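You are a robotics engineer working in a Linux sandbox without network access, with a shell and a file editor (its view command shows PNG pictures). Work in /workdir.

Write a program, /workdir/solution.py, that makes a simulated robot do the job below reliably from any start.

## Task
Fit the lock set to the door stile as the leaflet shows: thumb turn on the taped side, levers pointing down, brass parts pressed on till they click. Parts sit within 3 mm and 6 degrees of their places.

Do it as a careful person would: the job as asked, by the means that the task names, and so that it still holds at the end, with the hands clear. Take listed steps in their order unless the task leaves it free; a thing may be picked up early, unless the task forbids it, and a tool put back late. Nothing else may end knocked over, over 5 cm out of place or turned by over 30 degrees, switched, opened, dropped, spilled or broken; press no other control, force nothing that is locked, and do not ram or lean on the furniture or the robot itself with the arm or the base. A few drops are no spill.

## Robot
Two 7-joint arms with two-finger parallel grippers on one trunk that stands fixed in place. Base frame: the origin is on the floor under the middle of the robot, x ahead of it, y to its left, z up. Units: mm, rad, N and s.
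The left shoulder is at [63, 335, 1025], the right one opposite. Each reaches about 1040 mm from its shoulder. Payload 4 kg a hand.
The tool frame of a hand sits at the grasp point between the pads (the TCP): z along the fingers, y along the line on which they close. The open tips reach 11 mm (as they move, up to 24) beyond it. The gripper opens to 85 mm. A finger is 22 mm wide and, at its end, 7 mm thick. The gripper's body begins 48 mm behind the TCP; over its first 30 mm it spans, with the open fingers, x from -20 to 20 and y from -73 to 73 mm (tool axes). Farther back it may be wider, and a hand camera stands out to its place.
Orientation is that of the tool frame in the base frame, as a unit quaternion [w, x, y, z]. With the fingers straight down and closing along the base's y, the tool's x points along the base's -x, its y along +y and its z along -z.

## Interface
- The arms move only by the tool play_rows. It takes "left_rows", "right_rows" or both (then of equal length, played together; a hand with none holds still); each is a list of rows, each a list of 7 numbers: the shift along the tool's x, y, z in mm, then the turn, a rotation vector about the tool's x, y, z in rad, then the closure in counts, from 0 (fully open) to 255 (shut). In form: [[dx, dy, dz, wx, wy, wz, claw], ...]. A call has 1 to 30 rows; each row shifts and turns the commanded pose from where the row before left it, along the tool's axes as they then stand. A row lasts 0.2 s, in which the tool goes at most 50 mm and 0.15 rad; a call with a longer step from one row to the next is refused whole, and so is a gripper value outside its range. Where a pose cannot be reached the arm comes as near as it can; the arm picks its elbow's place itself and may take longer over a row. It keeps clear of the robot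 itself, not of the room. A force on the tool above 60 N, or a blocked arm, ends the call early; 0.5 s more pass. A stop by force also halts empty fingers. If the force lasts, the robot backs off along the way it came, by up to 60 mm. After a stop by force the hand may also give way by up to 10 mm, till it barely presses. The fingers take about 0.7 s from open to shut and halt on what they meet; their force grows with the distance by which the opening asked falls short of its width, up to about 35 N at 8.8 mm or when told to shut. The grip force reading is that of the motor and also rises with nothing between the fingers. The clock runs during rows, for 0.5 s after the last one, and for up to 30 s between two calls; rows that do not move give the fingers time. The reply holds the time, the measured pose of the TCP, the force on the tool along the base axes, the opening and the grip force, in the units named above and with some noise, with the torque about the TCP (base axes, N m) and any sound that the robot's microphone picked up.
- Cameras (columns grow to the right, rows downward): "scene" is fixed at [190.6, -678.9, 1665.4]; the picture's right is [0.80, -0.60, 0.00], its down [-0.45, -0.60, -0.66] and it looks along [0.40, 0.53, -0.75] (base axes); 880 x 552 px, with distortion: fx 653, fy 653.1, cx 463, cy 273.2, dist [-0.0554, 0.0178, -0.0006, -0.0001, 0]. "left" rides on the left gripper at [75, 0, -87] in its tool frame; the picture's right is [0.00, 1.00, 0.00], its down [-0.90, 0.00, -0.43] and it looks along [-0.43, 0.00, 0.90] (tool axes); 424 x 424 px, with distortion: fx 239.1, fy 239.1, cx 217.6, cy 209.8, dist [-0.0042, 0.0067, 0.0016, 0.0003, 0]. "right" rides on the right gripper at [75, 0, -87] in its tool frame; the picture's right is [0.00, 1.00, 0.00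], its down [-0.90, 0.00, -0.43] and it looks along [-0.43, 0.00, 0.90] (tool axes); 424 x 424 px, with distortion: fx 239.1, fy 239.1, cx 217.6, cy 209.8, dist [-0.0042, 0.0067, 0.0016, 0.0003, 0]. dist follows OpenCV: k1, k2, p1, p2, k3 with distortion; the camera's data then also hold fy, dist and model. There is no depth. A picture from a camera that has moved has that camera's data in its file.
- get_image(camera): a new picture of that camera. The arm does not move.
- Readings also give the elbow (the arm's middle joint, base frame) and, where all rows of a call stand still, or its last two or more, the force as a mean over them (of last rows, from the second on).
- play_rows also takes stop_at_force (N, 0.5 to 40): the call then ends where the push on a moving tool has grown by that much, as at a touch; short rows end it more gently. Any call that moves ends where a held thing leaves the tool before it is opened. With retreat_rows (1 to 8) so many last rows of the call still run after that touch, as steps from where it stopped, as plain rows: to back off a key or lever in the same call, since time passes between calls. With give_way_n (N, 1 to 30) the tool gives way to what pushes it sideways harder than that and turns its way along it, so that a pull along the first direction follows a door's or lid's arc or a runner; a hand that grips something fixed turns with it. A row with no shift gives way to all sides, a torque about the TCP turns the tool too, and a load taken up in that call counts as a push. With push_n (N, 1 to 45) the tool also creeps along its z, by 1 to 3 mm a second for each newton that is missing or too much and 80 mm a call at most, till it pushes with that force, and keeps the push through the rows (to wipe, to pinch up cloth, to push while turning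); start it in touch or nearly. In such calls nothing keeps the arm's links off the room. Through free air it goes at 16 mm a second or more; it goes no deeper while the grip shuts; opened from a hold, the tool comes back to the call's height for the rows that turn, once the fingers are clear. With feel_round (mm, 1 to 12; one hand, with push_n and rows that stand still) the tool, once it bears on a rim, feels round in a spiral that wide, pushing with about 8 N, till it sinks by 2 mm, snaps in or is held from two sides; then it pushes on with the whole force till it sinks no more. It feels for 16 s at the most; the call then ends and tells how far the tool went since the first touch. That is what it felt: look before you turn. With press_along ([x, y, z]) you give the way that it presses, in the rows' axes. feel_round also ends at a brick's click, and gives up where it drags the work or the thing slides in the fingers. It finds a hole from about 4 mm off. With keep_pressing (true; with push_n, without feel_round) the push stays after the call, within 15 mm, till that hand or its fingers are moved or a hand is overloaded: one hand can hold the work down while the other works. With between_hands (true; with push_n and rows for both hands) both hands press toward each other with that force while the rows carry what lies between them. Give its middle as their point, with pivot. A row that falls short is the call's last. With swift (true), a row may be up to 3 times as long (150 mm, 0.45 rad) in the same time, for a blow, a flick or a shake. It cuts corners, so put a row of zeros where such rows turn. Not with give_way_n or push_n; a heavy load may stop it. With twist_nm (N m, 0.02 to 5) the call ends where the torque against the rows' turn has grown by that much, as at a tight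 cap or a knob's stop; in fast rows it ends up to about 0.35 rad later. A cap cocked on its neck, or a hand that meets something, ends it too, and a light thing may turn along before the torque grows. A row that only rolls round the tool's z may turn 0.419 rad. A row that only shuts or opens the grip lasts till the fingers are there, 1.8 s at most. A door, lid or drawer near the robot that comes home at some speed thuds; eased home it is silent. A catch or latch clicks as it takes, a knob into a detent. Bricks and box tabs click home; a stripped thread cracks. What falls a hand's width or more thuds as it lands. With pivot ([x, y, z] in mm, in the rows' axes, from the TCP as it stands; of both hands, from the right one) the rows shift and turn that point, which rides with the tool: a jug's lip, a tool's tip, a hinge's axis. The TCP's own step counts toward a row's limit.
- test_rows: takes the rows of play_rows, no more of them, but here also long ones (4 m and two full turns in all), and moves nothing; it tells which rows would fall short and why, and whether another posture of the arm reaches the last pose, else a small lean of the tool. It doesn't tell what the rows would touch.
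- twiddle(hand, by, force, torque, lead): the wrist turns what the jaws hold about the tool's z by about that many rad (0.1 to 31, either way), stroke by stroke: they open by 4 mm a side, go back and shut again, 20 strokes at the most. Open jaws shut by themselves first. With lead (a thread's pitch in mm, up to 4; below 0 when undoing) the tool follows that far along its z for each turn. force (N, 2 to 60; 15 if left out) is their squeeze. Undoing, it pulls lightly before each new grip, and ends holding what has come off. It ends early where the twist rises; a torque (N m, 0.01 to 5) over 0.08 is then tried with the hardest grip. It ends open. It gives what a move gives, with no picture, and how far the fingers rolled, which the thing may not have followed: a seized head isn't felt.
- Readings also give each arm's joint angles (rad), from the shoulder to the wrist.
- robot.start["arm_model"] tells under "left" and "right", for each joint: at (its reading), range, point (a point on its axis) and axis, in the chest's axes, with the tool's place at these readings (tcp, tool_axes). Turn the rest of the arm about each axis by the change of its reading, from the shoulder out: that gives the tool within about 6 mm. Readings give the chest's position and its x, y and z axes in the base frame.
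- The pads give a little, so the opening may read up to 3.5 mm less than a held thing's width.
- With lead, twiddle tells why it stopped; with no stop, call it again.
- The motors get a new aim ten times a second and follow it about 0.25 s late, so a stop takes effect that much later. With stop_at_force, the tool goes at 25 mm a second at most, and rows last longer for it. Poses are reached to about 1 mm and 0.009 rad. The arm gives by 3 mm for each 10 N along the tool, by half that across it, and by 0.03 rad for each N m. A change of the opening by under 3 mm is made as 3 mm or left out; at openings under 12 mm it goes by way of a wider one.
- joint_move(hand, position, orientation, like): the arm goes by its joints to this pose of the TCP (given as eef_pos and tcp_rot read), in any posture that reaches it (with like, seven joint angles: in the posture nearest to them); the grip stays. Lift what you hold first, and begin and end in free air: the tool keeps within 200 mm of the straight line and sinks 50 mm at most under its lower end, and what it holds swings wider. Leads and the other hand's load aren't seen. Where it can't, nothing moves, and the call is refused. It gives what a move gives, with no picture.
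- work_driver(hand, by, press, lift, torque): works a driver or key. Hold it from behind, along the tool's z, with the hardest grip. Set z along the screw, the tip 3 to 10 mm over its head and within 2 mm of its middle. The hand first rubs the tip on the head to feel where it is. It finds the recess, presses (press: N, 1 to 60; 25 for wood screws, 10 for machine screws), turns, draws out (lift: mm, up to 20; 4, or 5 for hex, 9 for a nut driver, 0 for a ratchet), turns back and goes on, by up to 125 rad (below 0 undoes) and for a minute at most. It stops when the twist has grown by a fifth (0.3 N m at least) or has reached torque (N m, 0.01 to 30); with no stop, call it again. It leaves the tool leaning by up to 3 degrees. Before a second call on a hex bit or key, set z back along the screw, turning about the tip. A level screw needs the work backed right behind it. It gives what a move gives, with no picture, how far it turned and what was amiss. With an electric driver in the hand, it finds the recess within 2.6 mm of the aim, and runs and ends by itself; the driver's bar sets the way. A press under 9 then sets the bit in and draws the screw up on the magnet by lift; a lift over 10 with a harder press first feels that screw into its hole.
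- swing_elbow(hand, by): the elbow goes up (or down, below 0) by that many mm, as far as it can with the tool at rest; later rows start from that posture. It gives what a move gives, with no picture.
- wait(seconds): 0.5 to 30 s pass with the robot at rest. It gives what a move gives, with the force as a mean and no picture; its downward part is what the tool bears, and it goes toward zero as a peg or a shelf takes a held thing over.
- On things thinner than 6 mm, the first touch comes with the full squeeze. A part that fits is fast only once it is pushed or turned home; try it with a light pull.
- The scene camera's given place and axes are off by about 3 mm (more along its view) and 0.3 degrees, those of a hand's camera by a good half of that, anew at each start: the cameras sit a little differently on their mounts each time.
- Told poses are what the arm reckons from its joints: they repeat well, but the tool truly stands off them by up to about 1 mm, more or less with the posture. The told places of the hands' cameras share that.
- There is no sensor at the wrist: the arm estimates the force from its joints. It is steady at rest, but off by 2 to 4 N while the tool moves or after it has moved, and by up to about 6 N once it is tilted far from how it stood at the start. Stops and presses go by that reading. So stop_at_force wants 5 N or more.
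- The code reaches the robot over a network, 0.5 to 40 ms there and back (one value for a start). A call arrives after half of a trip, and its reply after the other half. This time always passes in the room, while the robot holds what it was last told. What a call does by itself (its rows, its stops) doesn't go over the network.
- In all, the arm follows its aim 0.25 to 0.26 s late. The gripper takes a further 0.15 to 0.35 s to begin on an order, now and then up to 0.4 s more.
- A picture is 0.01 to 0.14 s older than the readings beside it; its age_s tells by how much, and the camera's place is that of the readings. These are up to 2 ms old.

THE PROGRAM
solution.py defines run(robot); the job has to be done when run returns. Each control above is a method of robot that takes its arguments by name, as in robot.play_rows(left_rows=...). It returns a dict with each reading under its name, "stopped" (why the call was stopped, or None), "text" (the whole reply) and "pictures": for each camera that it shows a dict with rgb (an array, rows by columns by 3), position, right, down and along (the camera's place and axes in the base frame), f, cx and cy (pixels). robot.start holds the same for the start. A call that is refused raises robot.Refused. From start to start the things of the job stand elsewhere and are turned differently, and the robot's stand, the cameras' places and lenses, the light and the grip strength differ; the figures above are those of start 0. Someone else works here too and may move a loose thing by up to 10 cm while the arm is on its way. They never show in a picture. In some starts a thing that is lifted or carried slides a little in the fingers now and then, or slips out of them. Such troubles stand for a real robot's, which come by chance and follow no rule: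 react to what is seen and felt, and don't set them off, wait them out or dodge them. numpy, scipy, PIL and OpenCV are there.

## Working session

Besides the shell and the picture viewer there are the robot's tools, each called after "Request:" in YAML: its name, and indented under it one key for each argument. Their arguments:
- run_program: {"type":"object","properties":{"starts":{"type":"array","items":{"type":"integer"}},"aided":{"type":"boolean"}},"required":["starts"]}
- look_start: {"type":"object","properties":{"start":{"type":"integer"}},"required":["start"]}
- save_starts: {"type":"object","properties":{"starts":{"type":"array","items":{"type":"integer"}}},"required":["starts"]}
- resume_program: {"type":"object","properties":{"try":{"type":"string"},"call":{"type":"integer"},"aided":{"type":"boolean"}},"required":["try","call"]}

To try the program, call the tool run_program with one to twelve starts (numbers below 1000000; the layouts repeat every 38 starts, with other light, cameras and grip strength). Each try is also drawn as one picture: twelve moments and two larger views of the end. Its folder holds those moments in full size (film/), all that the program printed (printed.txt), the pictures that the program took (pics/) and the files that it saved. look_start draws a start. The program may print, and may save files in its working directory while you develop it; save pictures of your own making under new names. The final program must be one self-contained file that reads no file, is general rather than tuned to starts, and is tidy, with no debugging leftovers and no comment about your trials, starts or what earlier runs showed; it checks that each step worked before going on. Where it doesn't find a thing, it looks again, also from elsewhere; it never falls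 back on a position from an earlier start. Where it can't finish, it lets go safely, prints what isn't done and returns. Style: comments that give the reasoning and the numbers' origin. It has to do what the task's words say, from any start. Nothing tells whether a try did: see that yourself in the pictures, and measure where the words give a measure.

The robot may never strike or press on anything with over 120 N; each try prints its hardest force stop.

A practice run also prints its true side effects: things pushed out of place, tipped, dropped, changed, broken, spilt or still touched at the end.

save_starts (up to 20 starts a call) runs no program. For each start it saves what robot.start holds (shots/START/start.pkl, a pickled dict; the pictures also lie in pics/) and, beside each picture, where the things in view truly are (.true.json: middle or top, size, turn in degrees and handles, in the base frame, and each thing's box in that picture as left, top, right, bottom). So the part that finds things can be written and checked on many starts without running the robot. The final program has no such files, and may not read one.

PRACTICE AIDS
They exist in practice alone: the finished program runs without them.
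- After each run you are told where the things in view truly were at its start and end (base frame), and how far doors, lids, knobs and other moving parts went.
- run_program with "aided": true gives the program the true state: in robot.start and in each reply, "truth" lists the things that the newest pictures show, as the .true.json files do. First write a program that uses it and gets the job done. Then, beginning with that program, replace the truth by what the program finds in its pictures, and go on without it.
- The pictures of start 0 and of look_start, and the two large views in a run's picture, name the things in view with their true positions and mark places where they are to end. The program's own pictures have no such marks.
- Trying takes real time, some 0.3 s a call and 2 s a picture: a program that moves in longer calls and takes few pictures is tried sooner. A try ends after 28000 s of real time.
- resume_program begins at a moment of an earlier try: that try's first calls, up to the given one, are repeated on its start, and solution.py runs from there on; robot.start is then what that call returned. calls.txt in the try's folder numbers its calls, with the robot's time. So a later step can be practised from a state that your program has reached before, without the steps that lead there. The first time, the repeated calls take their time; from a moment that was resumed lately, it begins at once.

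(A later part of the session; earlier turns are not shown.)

```bash
cd /workdir && cat w/dev.py w/f8.py w/pm.py w/truth.py; cat w/e4b.py w/e3.py w/e2.py w/e5.py w/e6.py
```

```text
import sys,glob,json,pickle,os
sys.path.insert(0,'/workdir/w')
for _f in sorted(glob.glob('/workdir/src/[a-y]_*.py')): exec(compile(open(_f).read(),_f,'exec'))
from mont import mont
from vt import loadpic,save,grid
def qpose(p,q): return pose(p,Rotation.from_quat([q[1],q[2],q[3],q[0]]).as_matrix())
def overlay(view,items,S=3,crop=None,gamma=1.0,screens=()):
    im=cv2.resize(np.clip(view.rgb,0,255),None,fx=S,fy=S,interpolation=cv2.INTER_CUBIC)
    im=(255*(np.clip(im,0,255)/255)**gamma).astype(np.uint8); allp=[]
    for model,T in items:
        tr=Trace(view,model,T,3,screens)
        if not tr.count: continue
        m,w,_=tr.match(T,0.8); allp.append(tr.pixels)
        for u,ww in zip(tr.pixels,w):
            cv2.circle(im,tuple(np.round(((u+.5)*S-.5)*16).astype(int)),14,(0,255,0) if ww>0.4 else (255,0,0),-1,cv2.LINE_AA,4)
    if crop is not None and allp:
        p=np.vstack(allp); lo=np.maximum(p.min(0)-crop,0)*S; hi=(p.max(0)+crop)*S
        im=im[int(lo[1]):int(hi[1]),int(lo[0]):int(hi[0])]
    return np.ascontiguousarray(im)
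def fitshape(build,p0,obs,slack,iters=(4,3,2,1.3,1,0.8,0.8),psig=3.0):
    """obs: list of [T,[views]]; fits shape params shared and poses"""
    p=np.array(p0,float); starts=[o[0].copy() for o in obs]
    st=1/np.maximum(np.multiply(slack,[1,1,1,DEG,DEG,DEG]),1e-6)**2
    for w in iters:
      for rep in range(2):
        n=len(p); H=np.eye(n)/psig**2; g=(np.array(p0)-p)/psig**2; blocks=[]
        for o,s0 in zip(obs,starts):
            T=o[0]; off=inv(s0)@T
            A=np.diag(st); b=-st*np.r_[off[:3,3],rotvec(off)]; C=np.zeros((6,n))
            for v in o[1]:
                tr=Trace(v,build(p),T,np.ceil(2*w+1))
                if not tr.count: continue
                miss,wt,sl=tr.match(T,w); sl=sl@T[:3,:3]; J=np.hstack([sl,np.cross(tr.local,sl)]); wt=wt/(1.5*w)**2
                eye=apply(inv(T),v.eye); step=3.0*np.linalg.norm(eye)/v.focal[0]
                P0=np.vstack([e[0] for s in build(p) if s.drawn for e in s.edges(eye,step)])
                from scipy.spatial import cKDTree
                idx=cKDTree(P0).query(tr.local)[1]; Jp=np.zeros((tr.count,n))
                for k in range(n):
                    for eps in (1e-4,-1e-4):
                        q=p.copy(); q[k]+=eps
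                        P1=np.vstack([e[0] for s in build(q) if s.drawn for e in s.edges(eye,step)])
                        if len(P1)==len(P0): Jp[:,k]=(((P1-P0)[idx]/eps)*sl).sum(1); break
                A+=J.T@(wt[:,None]*J); b+=J.T@(wt*miss); C+=J.T@(wt[:,None]*Jp); H+=Jp.T@(wt[:,None]*Jp); g+=Jp.T@(wt*miss)
            Ai=np.linalg.inv(A); H-=C.T@Ai@C; g-=C.T@Ai@b; blocks.append((Ai,b,C))
        dp=np.linalg.solve(H,g); p+=dp
        for o,(Ai,b,C) in zip(obs,blocks):
            s=Ai@(b-C@dp); o[0]=o[0]@shift(*s[:3])@turn(s[3:])
    return p,np.sqrt(np.diag(np.linalg.inv(H)))
np.set_printoptions(precision=2,suppress=True,linewidth=160)
def calib(pic):
    v=View(pic,MOUNT); T=scan(OPEN_HAND,np.eye(4),[v],spread(4,4,6,0.5)); T,sc=fit(OPEN_HAND,T,[v],[1.5,1.5,2,.15,.15,.15],reach=2.5)
    return inv(T)@MOUNT,sc
class Run:
    def __init__(s,name):
        s.dir=glob.glob(f'/workdir/runs/{name}*')[0]; s.fix={}; s.mount={}; s.told={}
        st=int(s.dir.split('start')[-1])
        f=f'/workdir/shots/{st}/start.pkl'
        d=pickle.load(open(f,'rb'))
        for h in('left','right'):
            s.told[h]=inv(qpose(d[h+'_eef_pos'],d[h+'_tcp_rot']))@View(d['pictures'][h]).frame
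            s.mount[h],sc=calib(d['pictures'][h])
    def files(s,h): return sorted(glob.glob(f'{s.dir}/pics/*_{h}.png'))
    def view(s,n,h,width=85):
        pic=loadpic(f'{s.dir}/pics/{n:03d}_{h}.png' if isinstance(n,int) else n)
        if h=='scene': return View(pic)
        tool=View(pic).frame@inv(s.told[h]); v=View(pic,tool@s.mount[h],[(hand_shape(width),tool)]); v.tool=tool
        return v
def ortho(v,T,xr,yr,res):
    xs=np.arange(xr[0],xr[1],res); ys=np.arange(yr[0],yr[1],res)
    P=apply(T,np.stack([*np.meshgrid(xs,ys),np.zeros((len(ys),len(xs)))],-1))
    uv=v.project(P).astype(np.float32)
    return grid(np.clip(cv2.remap(v.rgb,uv[...,0],uv[...,1],cv2.INTER_CUBIC),0,255).astype(np.uint8),xr,yr,res)
class Fake:
    class Refused(Exception): pass
    def __init__(s,st=0): s.start=pickle.load(open(f'/workdir/shots/{st}/start.pkl','rb'))
def setj(arm,q):
    T=arm.chain(q)[2][0]; r=arm.rig.reading; x,y,z,w=Rotation.from_matrix(T[:3,:3]).as_quat()
    r[arm.name+'_joint angles']=list(q); r[arm.name+'_eef_pos']=list(T[:3,3]); r[arm.name+'_tcp_rot']=[w,x,y,z]; arm.aimed=T
def survey(run):
    S,vs=pickle.load(open(run+'/views.pkl','rb')); fs=sorted(glob.glob(run+'/pics/*.png'))
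    fs=[f for n in('scene','left','right') for f in fs if f.endswith(f'000_{n}.png')]+[f for f in fs if '/000_' not in f]
    out=[]
    for f,d in zip(fs,vs):
        v=View(loadpic(f),d['frame'],[(hand_shape(85),d['tool'])] if d['tool'] is not None else []); out.append(v)
    return S,out
from truth import truth
def truepose(t):
    c=t['centre']; a=t['yaw']*DEG; n=t['name']
    if n=='mortise lock': return shift(c[0],c[1],829)@turn(Z,a+np.pi/2)
    if n=='lock faceplate': return shift(c[0],c[1],763)@turn(Z,a+np.pi/2)
    if 'spindle' in n: return aim(c,turn(Z,a)[:3,0],Z)
    return shift(c[0],c[1],740)@turn(Z,a)
SURVEYS=sorted(glob.glob('/workdir/runs/018_start*'),key=lambda r:int(r.split('start')[-1])%38)
from dev import *
import time
for r in SURVEYS[int(sys.argv[1]):int(sys.argv[2])]:
    t=time.time(); S,vs=survey(r); st=int(r.split('start')[-1])%38; tr=truth(st)
    b=Bench(Rig(Fake(st))); t1=time.time()-t; b.stile=fit(STILE,S,vs[3:5],(3,3,.3,.05,.05,2),reach=4)[0]
    b.leaflet=find_leaflet([b.chart(v) for v in vs[3:6]],b.stile)
    b.spot(b.missing(),[b.chart(v) for v in vs[3:5]]); out=[]
    for p in b.parts:
        if p.at is None: out.append(p.kind.name+':NONE'); continue
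        q=min([q for q in tr if q['name'].endswith(p.kind.name.replace('rest','long spindle'))],key=lambda q:np.linalg.norm(p.spot[:2,3]-q['centre'][:2]))
        d=np.linalg.norm(p.spot[:2,3]-q['centre'][:2]); a=''
        if p.kind.name in('lock','faceplate','thumb turn'): m=180 if p.kind.name=='thumb turn' else 360; a='/%.0f'%((yaw_of(inv(truepose(q))@p.at)/DEG+m/2)%m-m/2)
        out.append('%s:%.0f%s'%(p.kind.name[:4],d,a))
    print(st,' '.join(out),'t %.1f %.1f'%(t1,time.time()-t))
import sys,glob,os
from PIL import Image
import numpy as np
run=glob.glob(f'/workdir/runs/{sys.argv[1]}*')[0]; size=int(sys.argv[2]); cols=int(sys.argv[3])
fs=[f for f in sorted(glob.glob(run+'/pics/*.png')) if not os.path.basename(f).startswith('000')]
sel=[fs[int(i)] for i in sys.argv[4:]] if len(sys.argv)>4 else fs
ims=[np.array(Image.open(f).convert('RGB').resize((size,size),Image.LANCZOS)) for f in sel]
while len(ims)%cols: ims.append(ims[0]*0)
Image.fromarray(np.vstack([np.hstack(ims[i:i+cols]) for i in range(0,len(ims),cols)])).save('/workdir/w/m.png'); print([os.path.basename(f) for f in sel])
import json,glob,pickle
def truth(s):
    T={}
    for c in('scene','left','right'):
        for t in json.load(open(f'/workdir/shots/{s}/pics/000_{c}.true.json'))['things']:
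            T[(t['name'],tuple(t['centre']))]=t
    return list(T.values())
if __name__=='__main__':
    ab={'mortise lock':'LK','long spindle':'LS','short spindle':'SS','lock faceplate':'FP','lever rose':'RO','red indicator':'IN','thumb turn':'TT','door lever':'LV'}
    for s in range(38):
        T=truth(s)
        T.sort(key=lambda t:(list(ab).index(t['name']) if t['name'] in ab else 99,t['centre'][1]))
        print(s,' '.join(f"{ab.get(t['name'],t['name'])}({t['centre'][0]:.0f},{t['centre'][1]:.0f}"+(f",{t['yaw']:.0f})" if t['name'] not in('lever rose','red indicator') else ')') for t in T if t['name'] not in('short spindle',)), set(t['foot_top_z'][0] for t in T if t['name']=='lever rose'), set(t['tilt'] for t in T))
def mount(arm,model,H,x,z0,clear,width,off=(0,0)):
    rig=arm.rig; side=arm.side
    goal=ST@seat(side,x)@shift(z=z0)
    travel(arm,goal@shift(z=90)@inv(H),[goal@inv(H)]); H2,v=inhand(arm,model,H,(1,.1,1,.1,2,.01))
    S,sc=fit(STILE,ST,[v],(2,2,2,.1,.1,.5),reach=5,screens=[(model,v.tool@H)]); print('stile',S[:3,3],rotvec(S)/DEG,sc)
    H=H2; goal=S@seat(side,x)@shift(*off,z0)
    arm.settle(goal@shift(z=clear)@inv(H)); arm.rest(3); arm.look(); state(arm,goal,H,'pre')
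    st=arm.glide(goal@shift(z=-8)@inv(H),step=3,stop_at_force=6); D=state(arm,goal,H,'touch')
    for k in range(2):
      if D[2,3]>3:
        arm.play(np.zeros((3,6)),push_n=8,feel_round=3,press_along=(-H[:3,2]).tolist()); D=state(arm,goal,H,'felt')
    for f in(10,15,20,25,30,35):
        arm.play(np.zeros((5,6)),push_n=f,press_along=(-H[:3,2]).tolist()); D=state(arm,goal,H,'press %d'%f)
        if 'snap' in rig.reading['text']: print({k:v for k,v in rig.reading.items() if not k.startswith(('left','right','text','chest'))}); break
    for k in range(4):
        arm.play([np.r_[H[:3,2]*4,0,0,0],np.zeros(6),np.zeros(6)]); D=state(arm,goal,H,'pull')
        if (goal[:3,:3].T@arm.force)[2]<-3: break
    arm.open_to(width+24); arm.glide(goal@shift(z=80)@inv(H)); arm.open_to(85); arm.rest(); v=arm.look()
    T,sc=fit(model,goal,[v],(1,1,3,2,2,3),reach=5); D=inv(goal)@T; print('placed',D[:3,3],rotvec(D)/DEG,sc); print('STEP',rig.n)
def pick(arm,model,P,G,width,slack=(2,2,.5,.1,.1,3)):
    travel(arm,viewpose(apply(P@G,(0,0,20)),P@G,180)); arm.rest(); v=arm.look()
    P,sc=fit(model,P,[v],slack,reach=5); print('part',P[:3,3],yaw_of(P)/DEG,sc)
    arm.open_to(width+24); arm.glide(shift(z=40)@P@G); arm.settle(P@G); arm.open_to(0); arm.rest(); rep(arm,'gripped',P@G); H=inv(arm.at)@P
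    arm.glide(shift(z=120)@P@G,step=12); print('F',arm.force); return H
def run(robot):
    rig=setup(robot); L,R=rig.left,rig.right
    park(R)
    # lever on the left: handle toward the robot
    P0=pose((712,39,749.5))@turn(Z,-35*DEG)@aim((0,0,0),Y,X)@shift(45,0,-29)
    lean=15*DEG
    G=aim((-58,7.5-11*np.sin(lean),NECK),(np.sin(lean),np.cos(lean),0),X)@shift(z=-tip_reach(19))
    H=pick(L,LEVER,P0,G,19,(3,.3,3,.1,5,.1)); H,v=inhand(L,LEVER,H,(2,1,.2,.1,.1,3))
    GB=aim((-3,0,22),-Z,X)@shift(z=-tip_reach(19))
    best=[]
    for yaw in range(-60,61,30):
      for pitch in range(-60,61,30):
        for roll in(-45,-20,0,20,45):
            P=shift(520,0,1120)@turn(Z,yaw*DEG)@turn(Y,pitch*DEG)@turn(X,roll*DEG)@aim((0,0,0),(0,-1,1),-X)@shift(30,0,-NECK)
            a,ca=L.options([P@inv(H),P@inv(H)@shift(z=-60)],False); b,cb=R.options([P@GB@shift(z=-70),P@GB],False)
            if len(a) and len(b): best.append((ca.min()+cb.min()+.001*(abs(yaw)+abs(pitch)+abs(roll)),yaw,pitch,roll,P))
    best.sort(key=lambda t:t[0]); print(len(best),[tuple(np.round(b[:4],2).tolist()) for b in best[:8]]); P=best[0][4]
    travel(L,P@inv(H)); travel(R,P@GB@shift(z=-70),[P@GB]); R.rest(); v=R.look()
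    P2,sc=fit(LEVER,L.at@H,[v],(2,2,2,2,2,2),reach=5,screens=[(hand_shape(19),L.at)]); D=inv(L.at@H)@P2; print('seen',D[:3,3],rotvec(D)/DEG,sc)
    R.open_to(45); R.settle(P2@GB); R.look(); R.open_to(0); R.rest(); rep(R,'took',P2@GB); print(L.force); HB=inv(R.at)@P2
    L.open_to(45); L.glide(L.at@shift(z=-60)); L.open_to(85); L.look(); inhand(R,LEVER,HB,(1,.1,1,.1,2,.01)); park(L); print('STEP',rig.n)
    mount(R,LEVER,HB,LEVER_X,10,30,19)
    park(R)
def run(robot):
    rig=setup(robot); L,R=rig.left,rig.right
    lean=15*DEG
    P=shift(692,-464,763)@turn(Z,78*DEG)
    G=aim((0,0,-5),(np.sin(lean),0,-np.cos(lean)),X)@shift(x=11,z=-tip_reach(24)); G[0,3]-=6
    travel(R,viewpose(P[:3,3],P@G,200)); R.rest(); v=R.look()
    P,sc=fit(FACEPLATE,P,[v],(2,2,.3,.1,.1,2),reach=5); print('plate',P[:3,3],yaw_of(P)/DEG,sc)
    R.open_to(44); R.glide(shift(z=40)@P@G); R.settle(P@G); R.open_to(0); R.rest(); rep(R,'gripped',P@G); H=inv(R.at)@P
    R.glide(shift(z=100)@P@G,step=12); H,v=inhand(R,FACEPLATE,H,(1,1,1,2,2,.5))
    travel(R,shift(z=70)@ST@inv(H),[ST@inv(H)]); H,v=inhand(R,FACEPLATE,H,(1,1,1,2,2,.5))
    S,sc=fit(STILE,ST,[v],(2,2,1,.1,.1,.5),reach=5,screens=[(FACEPLATE,v.tool@H)]); print('stile',S[:3,3],rotvec(S)/DEG,sc)
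    R.settle(shift(z=24)@S@inv(H)); R.rest(); R.look(); state(R,S,H,'pre')
    st=R.glide(shift(z=5.5)@S@inv(H),step=4,stop_at_force=6); R.rest(3); state(R,S,H,'down')
    R.open_to(40); R.glide(shift(z=50)@R.aimed); R.open_to(85); R.rest(); v=R.look()
    T,sc=fit(FACEPLATE,S,[v],(1,1,3,2,2,.5),reach=5,screens=[(STILE,S)]); D=inv(S)@T; print('placed',D[:3,3],rotvec(D)/DEG,sc)
    R.open_to(0)
    push=S@aim((-9,0,0),(np.sin(lean),0,-np.cos(lean)),X)@shift(x=11,z=-tip_reach(0))
    R.glide(shift(z=10)@push); R.rest(3); rep(R,'above',push)
    R.glide(push); 
    for f in(20,25,30,35,40):
        R.play(np.zeros((5,6)),push_n=f,press_along=(push[:3,:3].T@-Z).tolist()); rep(R,'press %d'%f,push)
    R.glide(shift(z=60)@push); R.open_to(85); R.look(); park(R); print('STEP',rig.n)
    for arm,model,P,top,width in((L,INDICATOR,shift(774,208,740)@turn(Z,0),9.2,24),(R,THUMB_TURN,shift(490,-188,740)@turn(Z,99*DEG),18,6)):
        lean=(15 if arm is L else 0)*DEG; side=arm.side
        G=aim((0,0,top+1+11*np.sin(lean)),(np.sin(lean),0,-np.cos(lean)),X)@shift(z=-tip_reach(width))
        travel(arm,viewpose(apply(P,(0,0,15)),P@G,170)); arm.rest(); v=arm.look()
        P,sc=fit(model,P,[v],(2,2,.5,.1,.1,3 if arm is R else .01),reach=5); print('part',P[:3,3],yaw_of(P)/DEG,sc)
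        arm.open_to(width+24); arm.glide(shift(z=40)@P@G); arm.settle(P@G); arm.open_to(0); arm.rest(); rep(arm,'gripped',P@G); H=inv(arm.at)@P
        arm.glide(shift(z=120)@P@G,step=12); H,v=inhand(arm,model,H,(1,1,1,2,2,.01))
        roll=turn(Z,np.pi if lean else 0)
        goal=ST@seat(side,TURN_X)@roll
        travel(arm,goal@shift(z=90)@inv(H),[goal@inv(H)]); H,v=inhand(arm,model,H,(1,1,1,2,2,.01))
        S,sc=fit(STILE,ST,[v],(2,2,2,.1,.1,.5),reach=5,screens=[(model,v.tool@H)]); print('stile',S[:3,3],rotvec(S)/DEG,sc)
        goal=S@seat(side,TURN_X)@roll
        arm.settle(goal@shift(z=24)@inv(H)); arm.rest(3); arm.look(); state(arm,goal,H,'pre')
        st=arm.glide(goal@shift(z=-8)@inv(H),step=3,stop_at_force=6); arm.rest(3); D=state(arm,goal,H,'touch')
        if D[2,3]>3:
            arm.play(np.zeros((3,6)),push_n=8,feel_round=3,press_along=(-H[:3,2]).tolist()); D=state(arm,goal,H,'felt')
        for f in(10,15,20,25,30,35):
            arm.play(np.zeros((5,6)),push_n=f,press_along=(-H[:3,2]).tolist()); D=state(arm,goal,H,'press %d'%f)
        arm.glide(goal@shift(z=3)@inv(H),step=3); arm.rest(3); D=state(arm,goal,H,'pull')
        arm.glide(goal@inv(H),step=3)
        arm.open_to(width+24); arm.glide(goal@shift(z=80)@inv(H)); arm.open_to(85); arm.rest(); v=arm.look()
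        T,sc=fit(model,goal,[v],(1,1,3,2,2,3),reach=5); D=inv(goal)@T; print('placed',D[:3,3],rotvec(D)/DEG,sc)
        park(arm); print('STEP',rig.n)
def run(robot):
    rig=setup(robot); L,R=rig.left,rig.right
    lean=30*DEG
    ax=aim((0,0,0),(0,np.sin(lean),-np.cos(lean)),Y)
    travel(R,viewpose(apply(ST,(0,-22,-40)),aim((0,0,0),(0,1,-0.6),Z),220)); R.rest(); v=R.look()
    S,sc=fit(STILE,ST,[v],(2,2,2,.1,.1,1),reach=5); print('stile',S[:3,3],rotvec(S)/DEG,sc)
    travel(R,viewpose(apply(ST,(0,-120,-40)),ax,220)); R.rest(); v=R.look()
    S2,sc=fit(STILE,ST,[v],(2,2,2,.1,.1,1),reach=5); print('stile',S2[:3,3],rotvec(S2)/DEG,sc)
    for model,half,at,x,off in((LONG_SPINDLE,54,(635,-457,764),LEVER_X,(0,0,0)),(SHORT_SPINDLE,38,(576,-448,763),TURN_X,(1.5,0,1.5))):
        # spindle frame: z toward the stile, x up
        P=aim(at,turn(Z,81*DEG)[:3,0],Z)
        G=aim((0,0,-half+9),(-np.cos(lean),0,np.sin(lean)),Z)@shift(z=7-tip_reach(8))
        travel(R,viewpose(at,P@G,170)); R.rest(); v=R.look()
        P,sc=fit(model,P,[v],(.3,2,2,2,.1,.1),reach=5); print('spindle',P[:3,3],P[:3,2],sc)
        R.open_to(28); R.glide(shift(z=40)@P@G); R.settle(P@G); R.open_to(0); R.rest(); rep(R,'gripped',P@G); H=inv(R.at)@P
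        R.glide(shift(z=100)@P@G,step=12); R.rest(); v=R.look()
        T,sc=fit(model,v.tool@H,[v],(1,.3,2,.5,3,.5),reach=5); D=inv(v.tool@H)@T; print('inhand',D[:3,3],rotvec(D)/DEG,sc)
        goal=shift(*off)@S@aim((x,0,BOSS_Z),Y,Z)
        pre=goal@shift(z=-29-half-5)
        travel(R,pre@shift(z=-40)@inv(H),[goal@inv(H)]); R.settle(pre@inv(H)); R.rest(3); rep(R,'pre',pre@inv(H)); R.look()
        end=goal@shift(z=-14)
        st=R.glide(end@inv(H),step=5,stop_at_force=6); R.rest(3); D=inv(goal)@R.at@H; print('in',D[:3,3],R.force,st)
        if st:
            R.play(np.zeros((3,6)),push_n=8,feel_round=4,press_along=H[:3,2].tolist()); D=inv(goal)@R.at@H; print('felt',D[:3,3],R.force,rig.reading['time'])
            st=R.glide(R.at@H@shift(z=-14-D[2,3])@inv(H),step=5,stop_at_force=10); R.rest(3); D=inv(goal)@R.at@H; print('in',D[:3,3],R.force,st)
        R.open_to(24); R.glide(shift(y=-40)@R.aimed); R.open_to(0)
        push=goal@shift(z=-half)@pose(axes=G[:3,:3])@shift(x=-10,z=1-tip_reach(0))
        R.settle(shift(y=-22)@push); st=R.glide(push,step=4,stop_at_force=10); R.rest(3); rep(R,'pushed',push)
        R.glide(shift(y=-60,z=60)@R.aimed); R.open_to(85); R.rest(); v=R.look()
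        T,sc=fit(model,goal,[v],(.5,.5,4,.5,.5,.5),reach=8,screens=[(STILE,S)]); D=inv(goal)@T; print('placed',D[:3,3],rotvec(D)/DEG,sc, rig.n)
    park(R); print('STEP',rig.n)
def run(robot):
    rig=setup(robot); L,R=rig.left,rig.right; rng=np.random.default_rng(1); log=[]
    for arm in(L,R):
        park(rig.other(arm)); n=0
        while n<70:
            z=unit([rng.uniform(-.3,1),-arm.side*rng.uniform(-.4,1.2),-rng.uniform(0,1)])
            T=aim((rng.uniform(350,850),arm.side*rng.uniform(-100,600),rng.uniform(980,1200)),z,rng.normal(size=3))
            g,c=arm.options([T]); g=g[g[:,5]>.3] if len(g) else g
            if not len(g): continue
            g=g[rng.integers(len(g))]; q0=arm.joints
            path=np.linspace(q0,g,30)
            if arm.room(path,arm.carried()).min()<30: continue
            n+=1; x,y,z,w=Rotation.from_matrix(T[:3,:3]).as_quat().tolist(); t=rig.reading['time']
            try: rig.order('joint_move',hand=arm.name,position=T[:3,3].tolist(),orientation=[w,x,y,z],like=g.tolist()); ok=True
            except robot.Refused as e: ok=str(e)
            log.append((arm.name,q0,g,arm.joints,ok,arm.chain(path)[2],rig.reading['time']-t,gap(T,arm.at)))
            arm.aimed=arm.at
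    pickle.dump(log,open('log.pkl','wb'))
import time
def run(robot):
    t0=time.time(); rig=setup(robot); L,R=rig.left,rig.right
    def tm(tag,f):
        t=time.time(); s=rig.reading['time']; f(); print(tag,round(time.time()-t,2),'sim',round(rig.reading['time']-s,1))
    print('begin',t0%1000, os.cpu_count())
    tm('park',lambda:park(R))
    tm('short',lambda:R.travel(shift(x=50)@R.at))
    tm('short',lambda:R.travel(shift(x=50)@R.at))
    tm('long',lambda:R.travel(R.at@turn(Z,2.5) if R.joints[6]>0 else R.at@turn(Z,-2.5)))
    tm('rows30',lambda:R.play([[2,0,0,0,0,0]]*30))
    tm('rows1',lambda:R.play([[-2,0,0,0,0,0]]*1))
    tm('rows1',lambda:R.play([[-2,0,0,0,0,0]]*1))
    tm('pic',lambda:R.look()); tm('pic',lambda:R.look()); tm('scene',lambda:rig.picture('scene'))
    tm('test',lambda:print(robot.test_rows(right_rows=[[100,0,0,0,0,1,0],[900,0,0,0,0,0,0]])['text']))
    print('end',time.time()%1000)
```

View /workdir/start0/pics/000_scene.png

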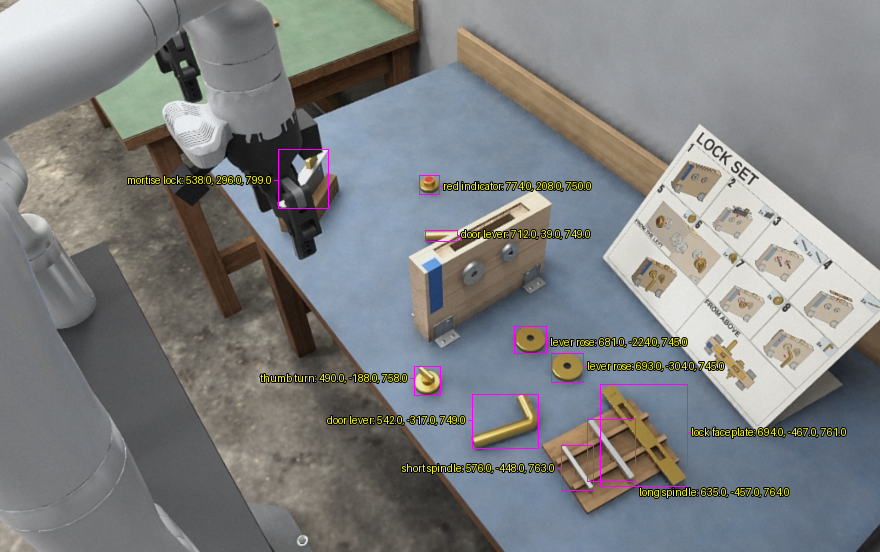

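View /workdir/w/l.png

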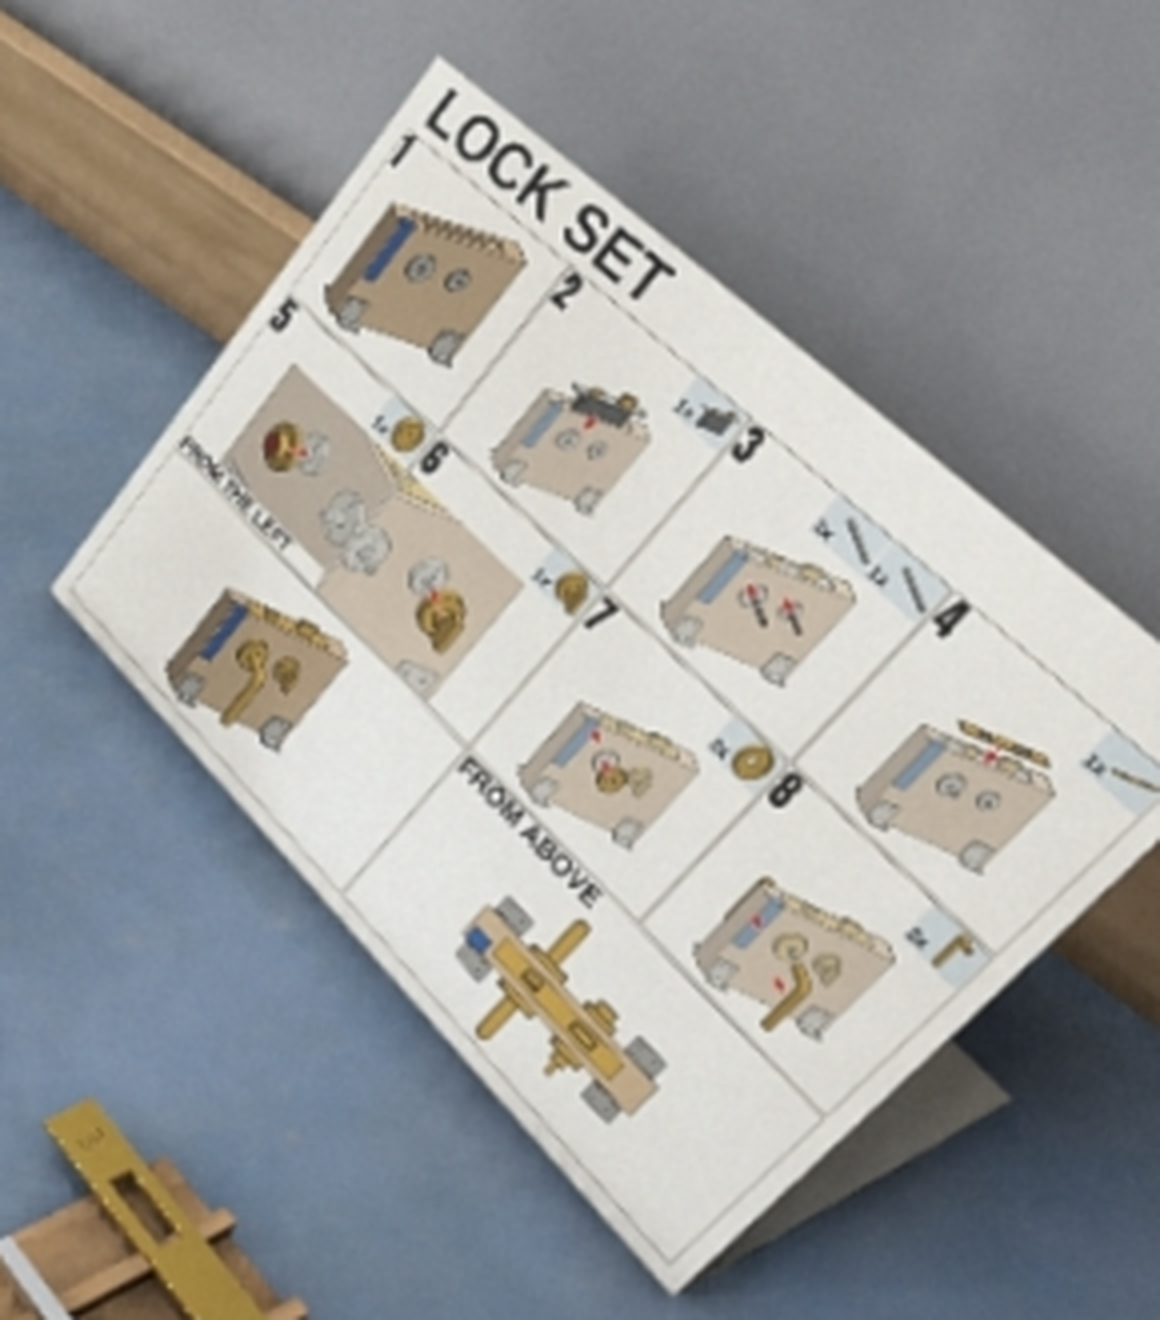

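```bash
cd /workdir && ls runs; cat w/e1.py w/x0.py; sed -n 1,200p w/e4.py | head -60
```

```text
002_start1
004_start0
005_start0
006_start0
007_start0
008_start0
009_start0
010_start0
011_start0
012_start0
013_start0
014_start0
015_start0
016_start0
016_start114
016_start38
016_start76
017_start0
018_start117
018_start156
018_start195
018_start234
018_start273
018_start312
018_start351
018_start39
018_start390
018_start429
018_start468
018_start78
def run(robot):
    rig=setup(robot); L,R=rig.left,rig.right
    park(R)
    LK=shift(538,296,829)@turn(Z,36*DEG)
    G=grip_at((41,0,7.5),down(np.pi,-35*DEG),10,0)
    travel(L,viewpose(ST[:3,3],down(np.pi,-35*DEG),230)); L.rest(); v=L.look()
    S,sc=fit(STILE,ST,[v],(2,2,1,.1,.1,1),reach=5); print('stile',S[:3,3],rotvec(S)/DEG,sc)
    travel(L,viewpose(LK[:3,3],LK@G,190)); L.rest(); v=L.look()
    LK,sc=fit(LOCK,LK,[v],(2,2,.5,.1,.1,2),reach=5); print('lock',LK[:3,3],yaw_of(LK)/DEG,sc)
    L.open_to(30); L.glide(shift(z=40)@LK@G); L.settle(LK@G); rep(L,'at',LK@G); L.open_to(0); L.rest(); rep(L,'gripped',LK@G); H=inv(L.at)@LK
    L.glide(shift(z=130)@LK@G,step=12); L.rest(3); print('F',L.force); v=L.look()
    T,sc=fit(LOCK,v.tool@H,[v],(2,.3,2,.5,3,.5),reach=5); D=inv(v.tool@H)@T; print('inhand',D[:3,3],rotvec(D)/DEG,sc)
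    L.glide(shift(z=220)@LK@G)
    P=S@shift(z=-3)
    travel(L,shift(z=125)@P@inv(H)); L.rest(3); v=L.look()
    T,sc=fit(LOCK,v.tool@H,[v],(2,.3,2,.5,3,.5),reach=5); D=inv(v.tool@H)@T; print('inhand',D[:3,3],rotvec(D)/DEG,sc)
    travel(R,viewpose(apply(P,(0,0,40)),aim((0,0,0),(0,1,-0.1),Z),260)); R.rest(); R.look()
    L.settle(shift(z=84)@P@inv(H)); L.rest(3); rep(L,'pre',P@inv(H)); L.look(); R.look()
    L.glide(shift(z=-2)@P@inv(H),step=5,stop_at_force=8); L.rest(3); rep(L,'in',P@inv(H)); R.look()
    L.open_to(30); L.glide(shift(z=60)@L.at); L.open_to(85); L.rest(); v=L.look()
    T,sc=fit(LOCK[:4],P,[v],(2,2,2,.5,.5,.5),reach=5); D=inv(P)@T; print('placed',D[:3,3],rotvec(D)/DEG,sc)
    park(L); print('STEP',rig.n)
import pickle, os
np.set_printoptions(precision=2,suppress=True,linewidth=160)
_order=Rig.order
def order(self,control,**a):
    st=_order(self,control,**a); self.n=getattr(self,'n',0)+1
    extra=[l for l in self.reading['text'].split('\n') if not l.startswith(('left_','right_','chest','time','left joints','right joints','stops so far'))]
    extra=[l.split(';')[0].replace('the force on the tool changed by as much as was asked','force') for l in extra]
    if st or extra: print('  #',self.n,control,extra)
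    return st
Rig.order=order
_pic=Rig.picture
def picture(self,c): self.n=getattr(self,'n',0)+1; return _pic(self,c)
Rig.picture=picture
ST=shift(670,-100,920)
OBS=[(Box((-250,450),(-675,675),(-300,-180)),ST),(Box((-130,130),(-22,22),(-180,0)),ST),(Box((-2000,2000),(-900,-700),(-900,900)),ST)]
def travel(arm,T,then=()):
    t=arm.rig.reading['time']; n=arm.rig.n; arm.travel(T,then); print('travel',arm.name,arm.joints,'calls',arm.rig.n-n,'dt',round(arm.rig.reading['time']-t,1))
def park(arm): travel(arm,pose((400,arm.side*380,1150),down(-arm.side*0.0+arm.side*0.5)[:3,:3]))
def rep(arm,tag,T):
    D=inv(T)@arm.at; print(tag,'off',D[:3,3],rotvec(D)/DEG,'F',T[:3,:3].T@arm.force,'w',arm.width,'n',arm.rig.n)
def setup(robot):
    d=pickle.load(open('/workdir/shots/0/start.pkl','rb'))
    if 'arm_model' not in robot.start: robot.start['arm_model']=d['arm_model']
    rig=Rig(robot); rig.n=0; rig.fixed['s']=OBS
    r=rig.reading; rig.reading=d
    for a in(rig.left,rig.right): a.calibrate(d['pictures'][a.name])
    rig.reading=r
    for a in(rig.left,rig.right): a.claw=255 if r[a.name+'_gripper_force']>10 else int(round(255*(1-a.width/85)))
    return rig
def viewpose(target,axes,d):
    T=pose(axes=axes[:3,:3]); C=T@MOUNT; T[:3,3]=np.asarray(target)-C[:3,2]*d-C[:3,3]; return T
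def down(yaw,tilt=0): return turn(Z,yaw)@aim((0,0,0),-Z,-X)@turn(Y,-tilt)
def grip_at(p,axes,width,over):
    T=pose(p,axes[:3,:3]); return T@shift(z=over-tip_reach(width))
def inhand(arm,model,H,slack=(2,1,2,3,3,3)):
    arm.rest(); v=arm.look(); T,sc=fit(model,v.tool@H,[v],slack,reach=5); D=inv(v.tool@H)@T; print('inhand',D[:3,3],rotvec(D)/DEG,round(sc,2)); return inv(v.tool)@T,v
def state(arm,goal,H,tag):
    D=inv(goal)@arm.at@H; print(tag,D[:3,3],rotvec(D)/DEG,'F',goal[:3,:3].T@arm.force,'w',arm.width,'n',arm.rig.n); return D
def mount(arm,model,H,x,z0,clear,width,off=(0,0)):
    rig=arm.rig; side=arm.side
    goal=ST@seat(side,x)@shift(z=z0)
    travel(arm,goal@shift(z=90)@inv(H),[goal@inv(H)]); H2,v=inhand(arm,model,H,(1,.1,1,.1,2,.01))
    S,sc=fit(STILE,ST,[v],(2,2,2,.1,.1,.5),reach=5,screens=[(model,v.tool@H)]); print('stile',S[:3,3],rotvec(S)/DEG,sc)
    H=H2; goal=S@seat(side,x)@shift(*off,z0)
    arm.settle(goal@shift(z=clear)@inv(H)); arm.rest(3); arm.look(); state(arm,goal,H,'pre')
    st=arm.glide(goal@shift(z=-8)@inv(H),step=3,stop_at_force=6); D=state(arm,goal,H,'touch')
    for k in range(2):
      if D[2,3]>3:
        arm.play(np.zeros((3,6)),push_n=8,feel_round=3,press_along=(-H[:3,2]).tolist()); D=state(arm,goal,H,'felt')
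    for f in(10,15,20,25,30,35):
        arm.play(np.zeros((5,6)),push_n=f,press_along=(-H[:3,2]).tolist()); D=state(arm,goal,H,'press %d'%f)
        if 'snap' in rig.reading['text']: print({k:v for k,v in rig.reading.items() if not k.startswith(('left','right','text','chest'))}); break
    for k in range(4):
        arm.play([np.r_[H[:3,2]*4,0,0,0],np.zeros(6),np.zeros(6)]); D=state(arm,goal,H,'pull')
        if (goal[:3,:3].T@arm.force)[2]<-3: break
    arm.open_to(width+24); arm.glide(goal@shift(z=80)@inv(H)); arm.open_to(85); arm.rest(); v=arm.look()
    T,sc=fit(model,goal,[v],(1,1,3,2,2,3),reach=5); D=inv(goal)@T; print('placed',D[:3,3],rotvec(D)/DEG,sc); print('STEP',rig.n)
def pick(arm,model,P,G,width,slack=(2,2,.5,.1,.1,3)):
    travel(arm,viewpose(apply(P@G,(0,0,20)),P@G,180)); arm.rest(); v=arm.look()
    P,sc=fit(model,P,[v],slack,reach=5); print('part',P[:3,3],yaw_of(P)/DEG,sc)
    arm.open_to(width+24); arm.glide(shift(z=40)@P@G); arm.settle(P@G); arm.open_to(0); arm.rest(); rep(arm,'gripped',P@G); H=inv(arm.at)@P
    arm.glide(shift(z=120)@P@G,step=12); print('F',arm.force); return H
def run(robot):
    rig=setup(robot); L,R=rig.left,rig.right
    H=pick(R,THUMB_TURN,shift(490,-188,740)@turn(Z,99*DEG),aim((0,0,21.5),-Z,X)@shift(z=-tip_reach(8)),8)
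    mount(R,THUMB_TURN,H,TURN_X,0,24,8)
    H=pick(R,ROSE,shift(681,-224,740)@turn(Z,90*DEG),aim((0,0,2),-Z,X)@shift(z=-tip_reach(50)),50,(2,2,.5,.1,.1,.01))
    mount(R,ROSE,H,LEVER_X,0,40,50,off=(1,1))
    park(R)
    # lever on the left: handle toward the robot
    P0=pose((712,39,749.5))@turn(Z,-35*DEG)@aim((0,0,0),Y,X)@shift(45,0,-29)
    lean=15*DEG
    G=aim((-58,7.5-11*np.sin(lean),NECK),(np.sin(lean),np.cos(lean),0),X)@shift(z=-tip_reach(19))
    H=pick(L,LEVER,P0,G,19,(3,.3,3,.1,5,.1)); H,v=inhand(L,LEVER,H,(2,1,.2,.1,.1,3))
    GB=aim((-3,0,22),-Z,X)@shift(z=-tip_reach(19))
    best=[]
    for yaw in range(-60,61,30):
      for pitch in range(-60,61,30):
        for roll in(-45,-20,0,20,45):
            P=shift(520,0,1120)@turn(Z,yaw*DEG)@turn(Y,pitch*DEG)@turn(X,roll*DEG)@aim((0,0,0),(0,-1,1),-X)@shift(30,0,-NECK)
            a,ca=L.options([P@inv(H),P@inv(H)@shift(z=-60)],False); b,cb=R.options([P@GB@shift(z=-70),P@GB],False)
            if len(a) and len(b): best.append((ca.min()+cb.min()+.001*(abs(yaw)+abs(pitch)+abs(roll)),yaw,pitch,roll,P))
    best.sort(key=lambda t:t[0]); print(len(best),[tuple(np.round(b[:4],2).tolist()) for b in best[:8]]); P=best[0][4]
    travel(L,P@inv(H)); travel(R,P@GB@shift(z=-70),[P@GB]); R.rest(); v=R.look()
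    P2,sc=fit(LEVER,L.at@H,[v],(2,2,2,2,2,2),reach=5,screens=[(hand_shape(19),L.at)]); D=inv(L.at@H)@P2; print('seen',D[:3,3],rotvec(D)/DEG,sc)
    R.open_to(45); R.settle(P2@GB); R.look(); R.open_to(0); R.rest(); rep(R,'took',P2@GB); print(L.force); HB=inv(R.at)@P2
    L.open_to(45); L.glide(L.at@shift(z=-60)); L.open_to(85); L.look(); inhand(R,LEVER,HB,(1,.1,1,.1,2,.01)); park(L); print('STEP',rig.n)
    mount(R,LEVER,HB,LEVER_X,10,30,19)
    park(R)
```

```bash
cd /workdir && for r in 006 007 008 009 010 011 012 013 014 015; do echo $r $(ls runs/${r}_start0/pics | grep png | wc -l); done; cat runs/015_start0/printed.txt | cut -c1-200 | head -70; python3 w/pm.py 015 400 4
```

```text
006 28
007 3
008 6
009 3
010 12
011 10
012 17
013 16
014 10
015 3
travel right [-1.17  0.26 -1.33  1.43  0.25  1.65  2.51] calls 1 dt 4.6
travel left [ 1.76 -0.25  1.62  1.48  0.25  1.65  2.53] calls 1 dt 12.8Traceback (most recent call last):
  File "/workdir/w/pm.py", line 9, in <module>
    Image.fromarray(np.vstack([np.hstack(ims[i:i+cols]) for i in range(0,len(ims),cols)])).save('/workdir/w/m.png'); print([os.path.basename(f) for f in sel])
                    ~~~~~~~~~^^^^^^^^^^^^^^^^^^^^^^^^^^^^^^^^^^^^^^^^^^^^^^^^^^^^^^^^^^^^
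    return _nx.concatenate(arrs, 0, dtype=dtype, casting=casting)
           ~~~~~~~~~~~~~~~^^^^^^^^^^^^^^^^^^^^^^^^^^^^^^^^^^^^^^^
ValueError: need at least one array to concatenate
```

View /workdir/w/m.png

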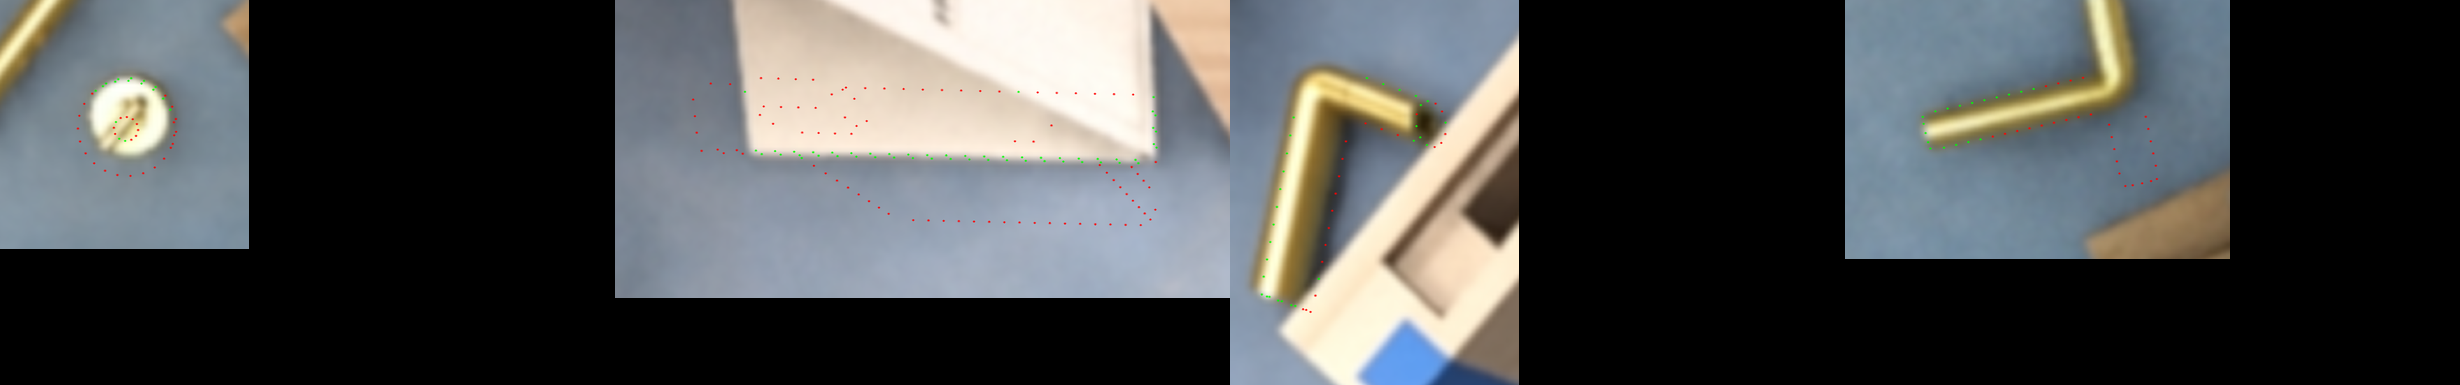

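```bash
cd /workdir && cat runs/012_start0/printed.txt | cut -c1-170 | head -75; python3 w/pm.py 012 380 5
```

```text
travel right [-0.59  1.1  -0.74  0.86  0.4   1.33  1.47] calls 1 dt 2.8
plate [ 695.11 -467.16  763.36] 80.86890243692504 0.8378062440023404
gripped off [-0.27 -0.1  -0.39] [0.11 0.08 0.29] F [ 1.81  0.13 -0.03] w 24.0 n 16
inhand [ 0.34  0.25 -0.64] [-0.03 -0.34  0.02] 0.68
travel right [ 0.2   0.72 -0.47  1.01  0.46  1.25 -0.63] calls 1 dt 6.9
inhand [0.46 0.3  0.45] [-0.02 -0.52  0.39] 0.48
stile [ 670.29 -101.09  920.67] [-0.02  0.01 -0.07] 0.6292140771442678
pre [-0.47  0.23 23.97] [ 0.03  0.07 -0.27] F [-1.3  1.9 -1.2] w 23.5 n 33
down [0.18 0.68 4.67] [ 0.13 -0.04 -0.14] F [ 2.1  2.6 -1.5] w 23.5 n 35
placed [-0.2  -0.86  0.25] [0.01 0.19 0.  ] 0.5743724333645535
above off [  2.16  -0.27 -10.06] [-0.24 -0.17  0.25] F [ 0.62 -1.6   0.79] w 0.0 n 43
  # 44 play_rows ['stopped in row 7 (right hand): force']
press off [ 0.   -0.48 -0.08] [-0.24 -0.17  0.25] F [ 0.56 -1.3  -0.16] w 0.0 n 45
  # 47 play_rows ['stopped in row 7 (right hand): force']
press off [-0.1  -0.68 -0.1 ] [-0.05  0.19 -0.31] F [ 1.95 -0.6  -1.86] w 0.0 n 48
  # 50 play_rows ['stopped in row 7 (right hand): force']
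press off [-0.31 -0.08 -0.06] [-0.45 -0.28  0.1 ] F [ 0.7  -1.1  -1.47] w 0.0 n 51
press off [0.48 0.02 0.46] [-0.16  0.19 -0.32] F [  0.6   -0.19 -14.23] w 0.0 n 54
press off [-0.1   0.42  0.31] [-0.28  0.07 -0.34] F [ -0.44   0.91 -17.3 ] w 0.0 n 57
travel right [-1.18  0.26 -1.34  1.43  0.26  1.65  2.5 ] calls 1 dt 9.8
STEP 62
travel left [ 0.53  1.07  0.82  1.1  -0.81  0.99  0.26] calls 2 dt 8.0
part [773.07 208.97 739.94] -1.1468443185631835e-06 0.7349355779308313
gripped off [0.15 0.28 0.02] [-0.25 -0.27  0.2 ] F [0.71 1.3  2.78] w 24.7 n 79
inhand [ 0.05 -0.52 -1.21] [-0.39  1.15  0.  ] 0.63
travel left [ 0.1   1.28  0.32  0.97 -1.59  1.58 -0.9 ] calls 2 dt 5.2
inhand [0.18 1.12 0.46] [ 2.75 -0.24 -0.  ] 0.66
stile [669.32 -99.42 920.44] [-0.05  0.02  0.09] 0.5861735415545632
pre [ 0.12  0.67 23.82] [ 0.08 -0.22 -0.06] F [ 2.4  -4.8  -0.71] w 24.7 n 97
  # 98 play_rows ['stopped in row 9 (left hand): force']
touch [-0.17 -0.19  4.22] [ 0.08 -0.22 -0.06] F [ 1.6  -5.7  -0.11] w 24.7 n 99
  # 100 play_rows ['stopped in row 4 (left hand): force']
press [ 0.04 -0.06  0.89] [-0.28  0.08 -0.41] F [ 2.5  -5.6   0.29] w 24.7 n 101
  # 102 play_rows ['stopped in row 3 (left hand): force']
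press [ 0.08 -0.17  0.79] [-0.    0.02 -0.31] F [ 1.1  -5.1   0.99] w 24.7 n 103
  # 104 play_rows ['stopped in row 4 (left hand): force']
press [ 0.11 -0.07  0.3 ] [-0.23 -0.02  0.07] F [ 2.8  -5.1   2.29] w 24.7 n 105
  # 106 play_rows ['stopped in row 5 (left hand): force']
press [ 0.42 -0.55  0.22] [-0.07 -0.2   0.15] F [ 1.1  -5.    1.79] w 24.7 n 107
pull [0.28 0.16 2.09] [-0.13  0.02 -0.21] F [ 1.7  -5.9   0.39] w 24.7 n 109
placed [ 1.01 -0.72  1.4 ] [-1.11 -0.69  0.01] 0.6283461085052798
travel left [-1.16  0.26 -1.32  1.42  0.25  1.65  2.51] calls 1 dt 10.4
STEP 116
travel right [-0.37  1.04 -1.25  1.77  1.08  1.19  0.51] calls 1 dt 6.5
part [ 491.3  -187.18  740.54] 101.17517337807341 0.47238845258092316
gripped off [ 0.07 -0.   -1.34] [ 0.11  0.34 -0.02] F [ 1.02 -1.02 -3.8 ] w 7.9 n 124
inhand [-0.01  0.35 -0.69] [-1.32 -0.31 -0.  ] 0.52
travel right [-0.5   1.78 -1.33  0.4  -0.11  1.7   1.86] calls 2 dt 5.6
inhand [-0.33  0.3  -0.65] [ 0.42 -0.7  -0.  ] 0.53
stile [671.42 -99.58 919.73] [ 0.06  0.09 -0.06] 0.6738274644765908
pre [ 0.23 -0.25 23.67] [ 0.19 -0.27 -0.26] F [-1.51  1.5  -5.6 ] w 7.9 n 142
  # 143 play_rows ['stopped in row 9 (right hand): force']
touch [0.6  0.66 5.67] [ 0.31 -0.38 -0.26] F [ 1.59  2.61 -5.2 ] w 7.9 n 144
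  # 145 play_rows ['stopped in row 3 (right hand): force']
press [1.02 0.28 4.76] [ 0.08 -0.15 -0.26] F [ 1.68  6.51 -4.6 ] w 7.9 n 146
  # 147 play_rows ['stopped in row 4 (right hand): force']
press [ 0.96 -0.17  5.06] [ 0.02 -0.21 -0.32] F [ 2.49  5.31 -5.  ] w 7.9 n 148
  # 149 play_rows ['stopped in row 4 (right hand): force']
press [1.1  0.28 4.46] [-0.03 -0.27  0.2 ] F [ 1.39  5.11 -4.1 ] w 7.9 n 150
  # 151 play_rows ['stopped in row 5 (right hand): force']
press [0.89 0.48 4.66] [-0.04 -0.38  0.08] F [ 2.49  5.01 -5.5 ] w 7.9 n 152
pull [0.47 0.43 4.97] [ 0.02  0.02 -0.09] F [ 4.78  7.71 -3.  ] w 7.9 n 154
  # 156 play_rows ['heard: thud']
placed [-0.25 -1.85 -0.35] [-1.05  1.57  0.75] 0.255012543895293
travel right [-1.17  0.27 -1.35  1.42  0.26  1.66  2.5 ] calls 1 dt 4.6
STEP 161
['125_right.png', '128_right.png', '146_right.png', '150_right.png', '162_right.png', '169_right.png', '193_right.png', '199_left.png', '217_left.png', '221_left.png', '233_left.png', '252_left.png', '257_right.png', '266_right.png', '270_right.png', '282_right.png', '301_right.png']
```

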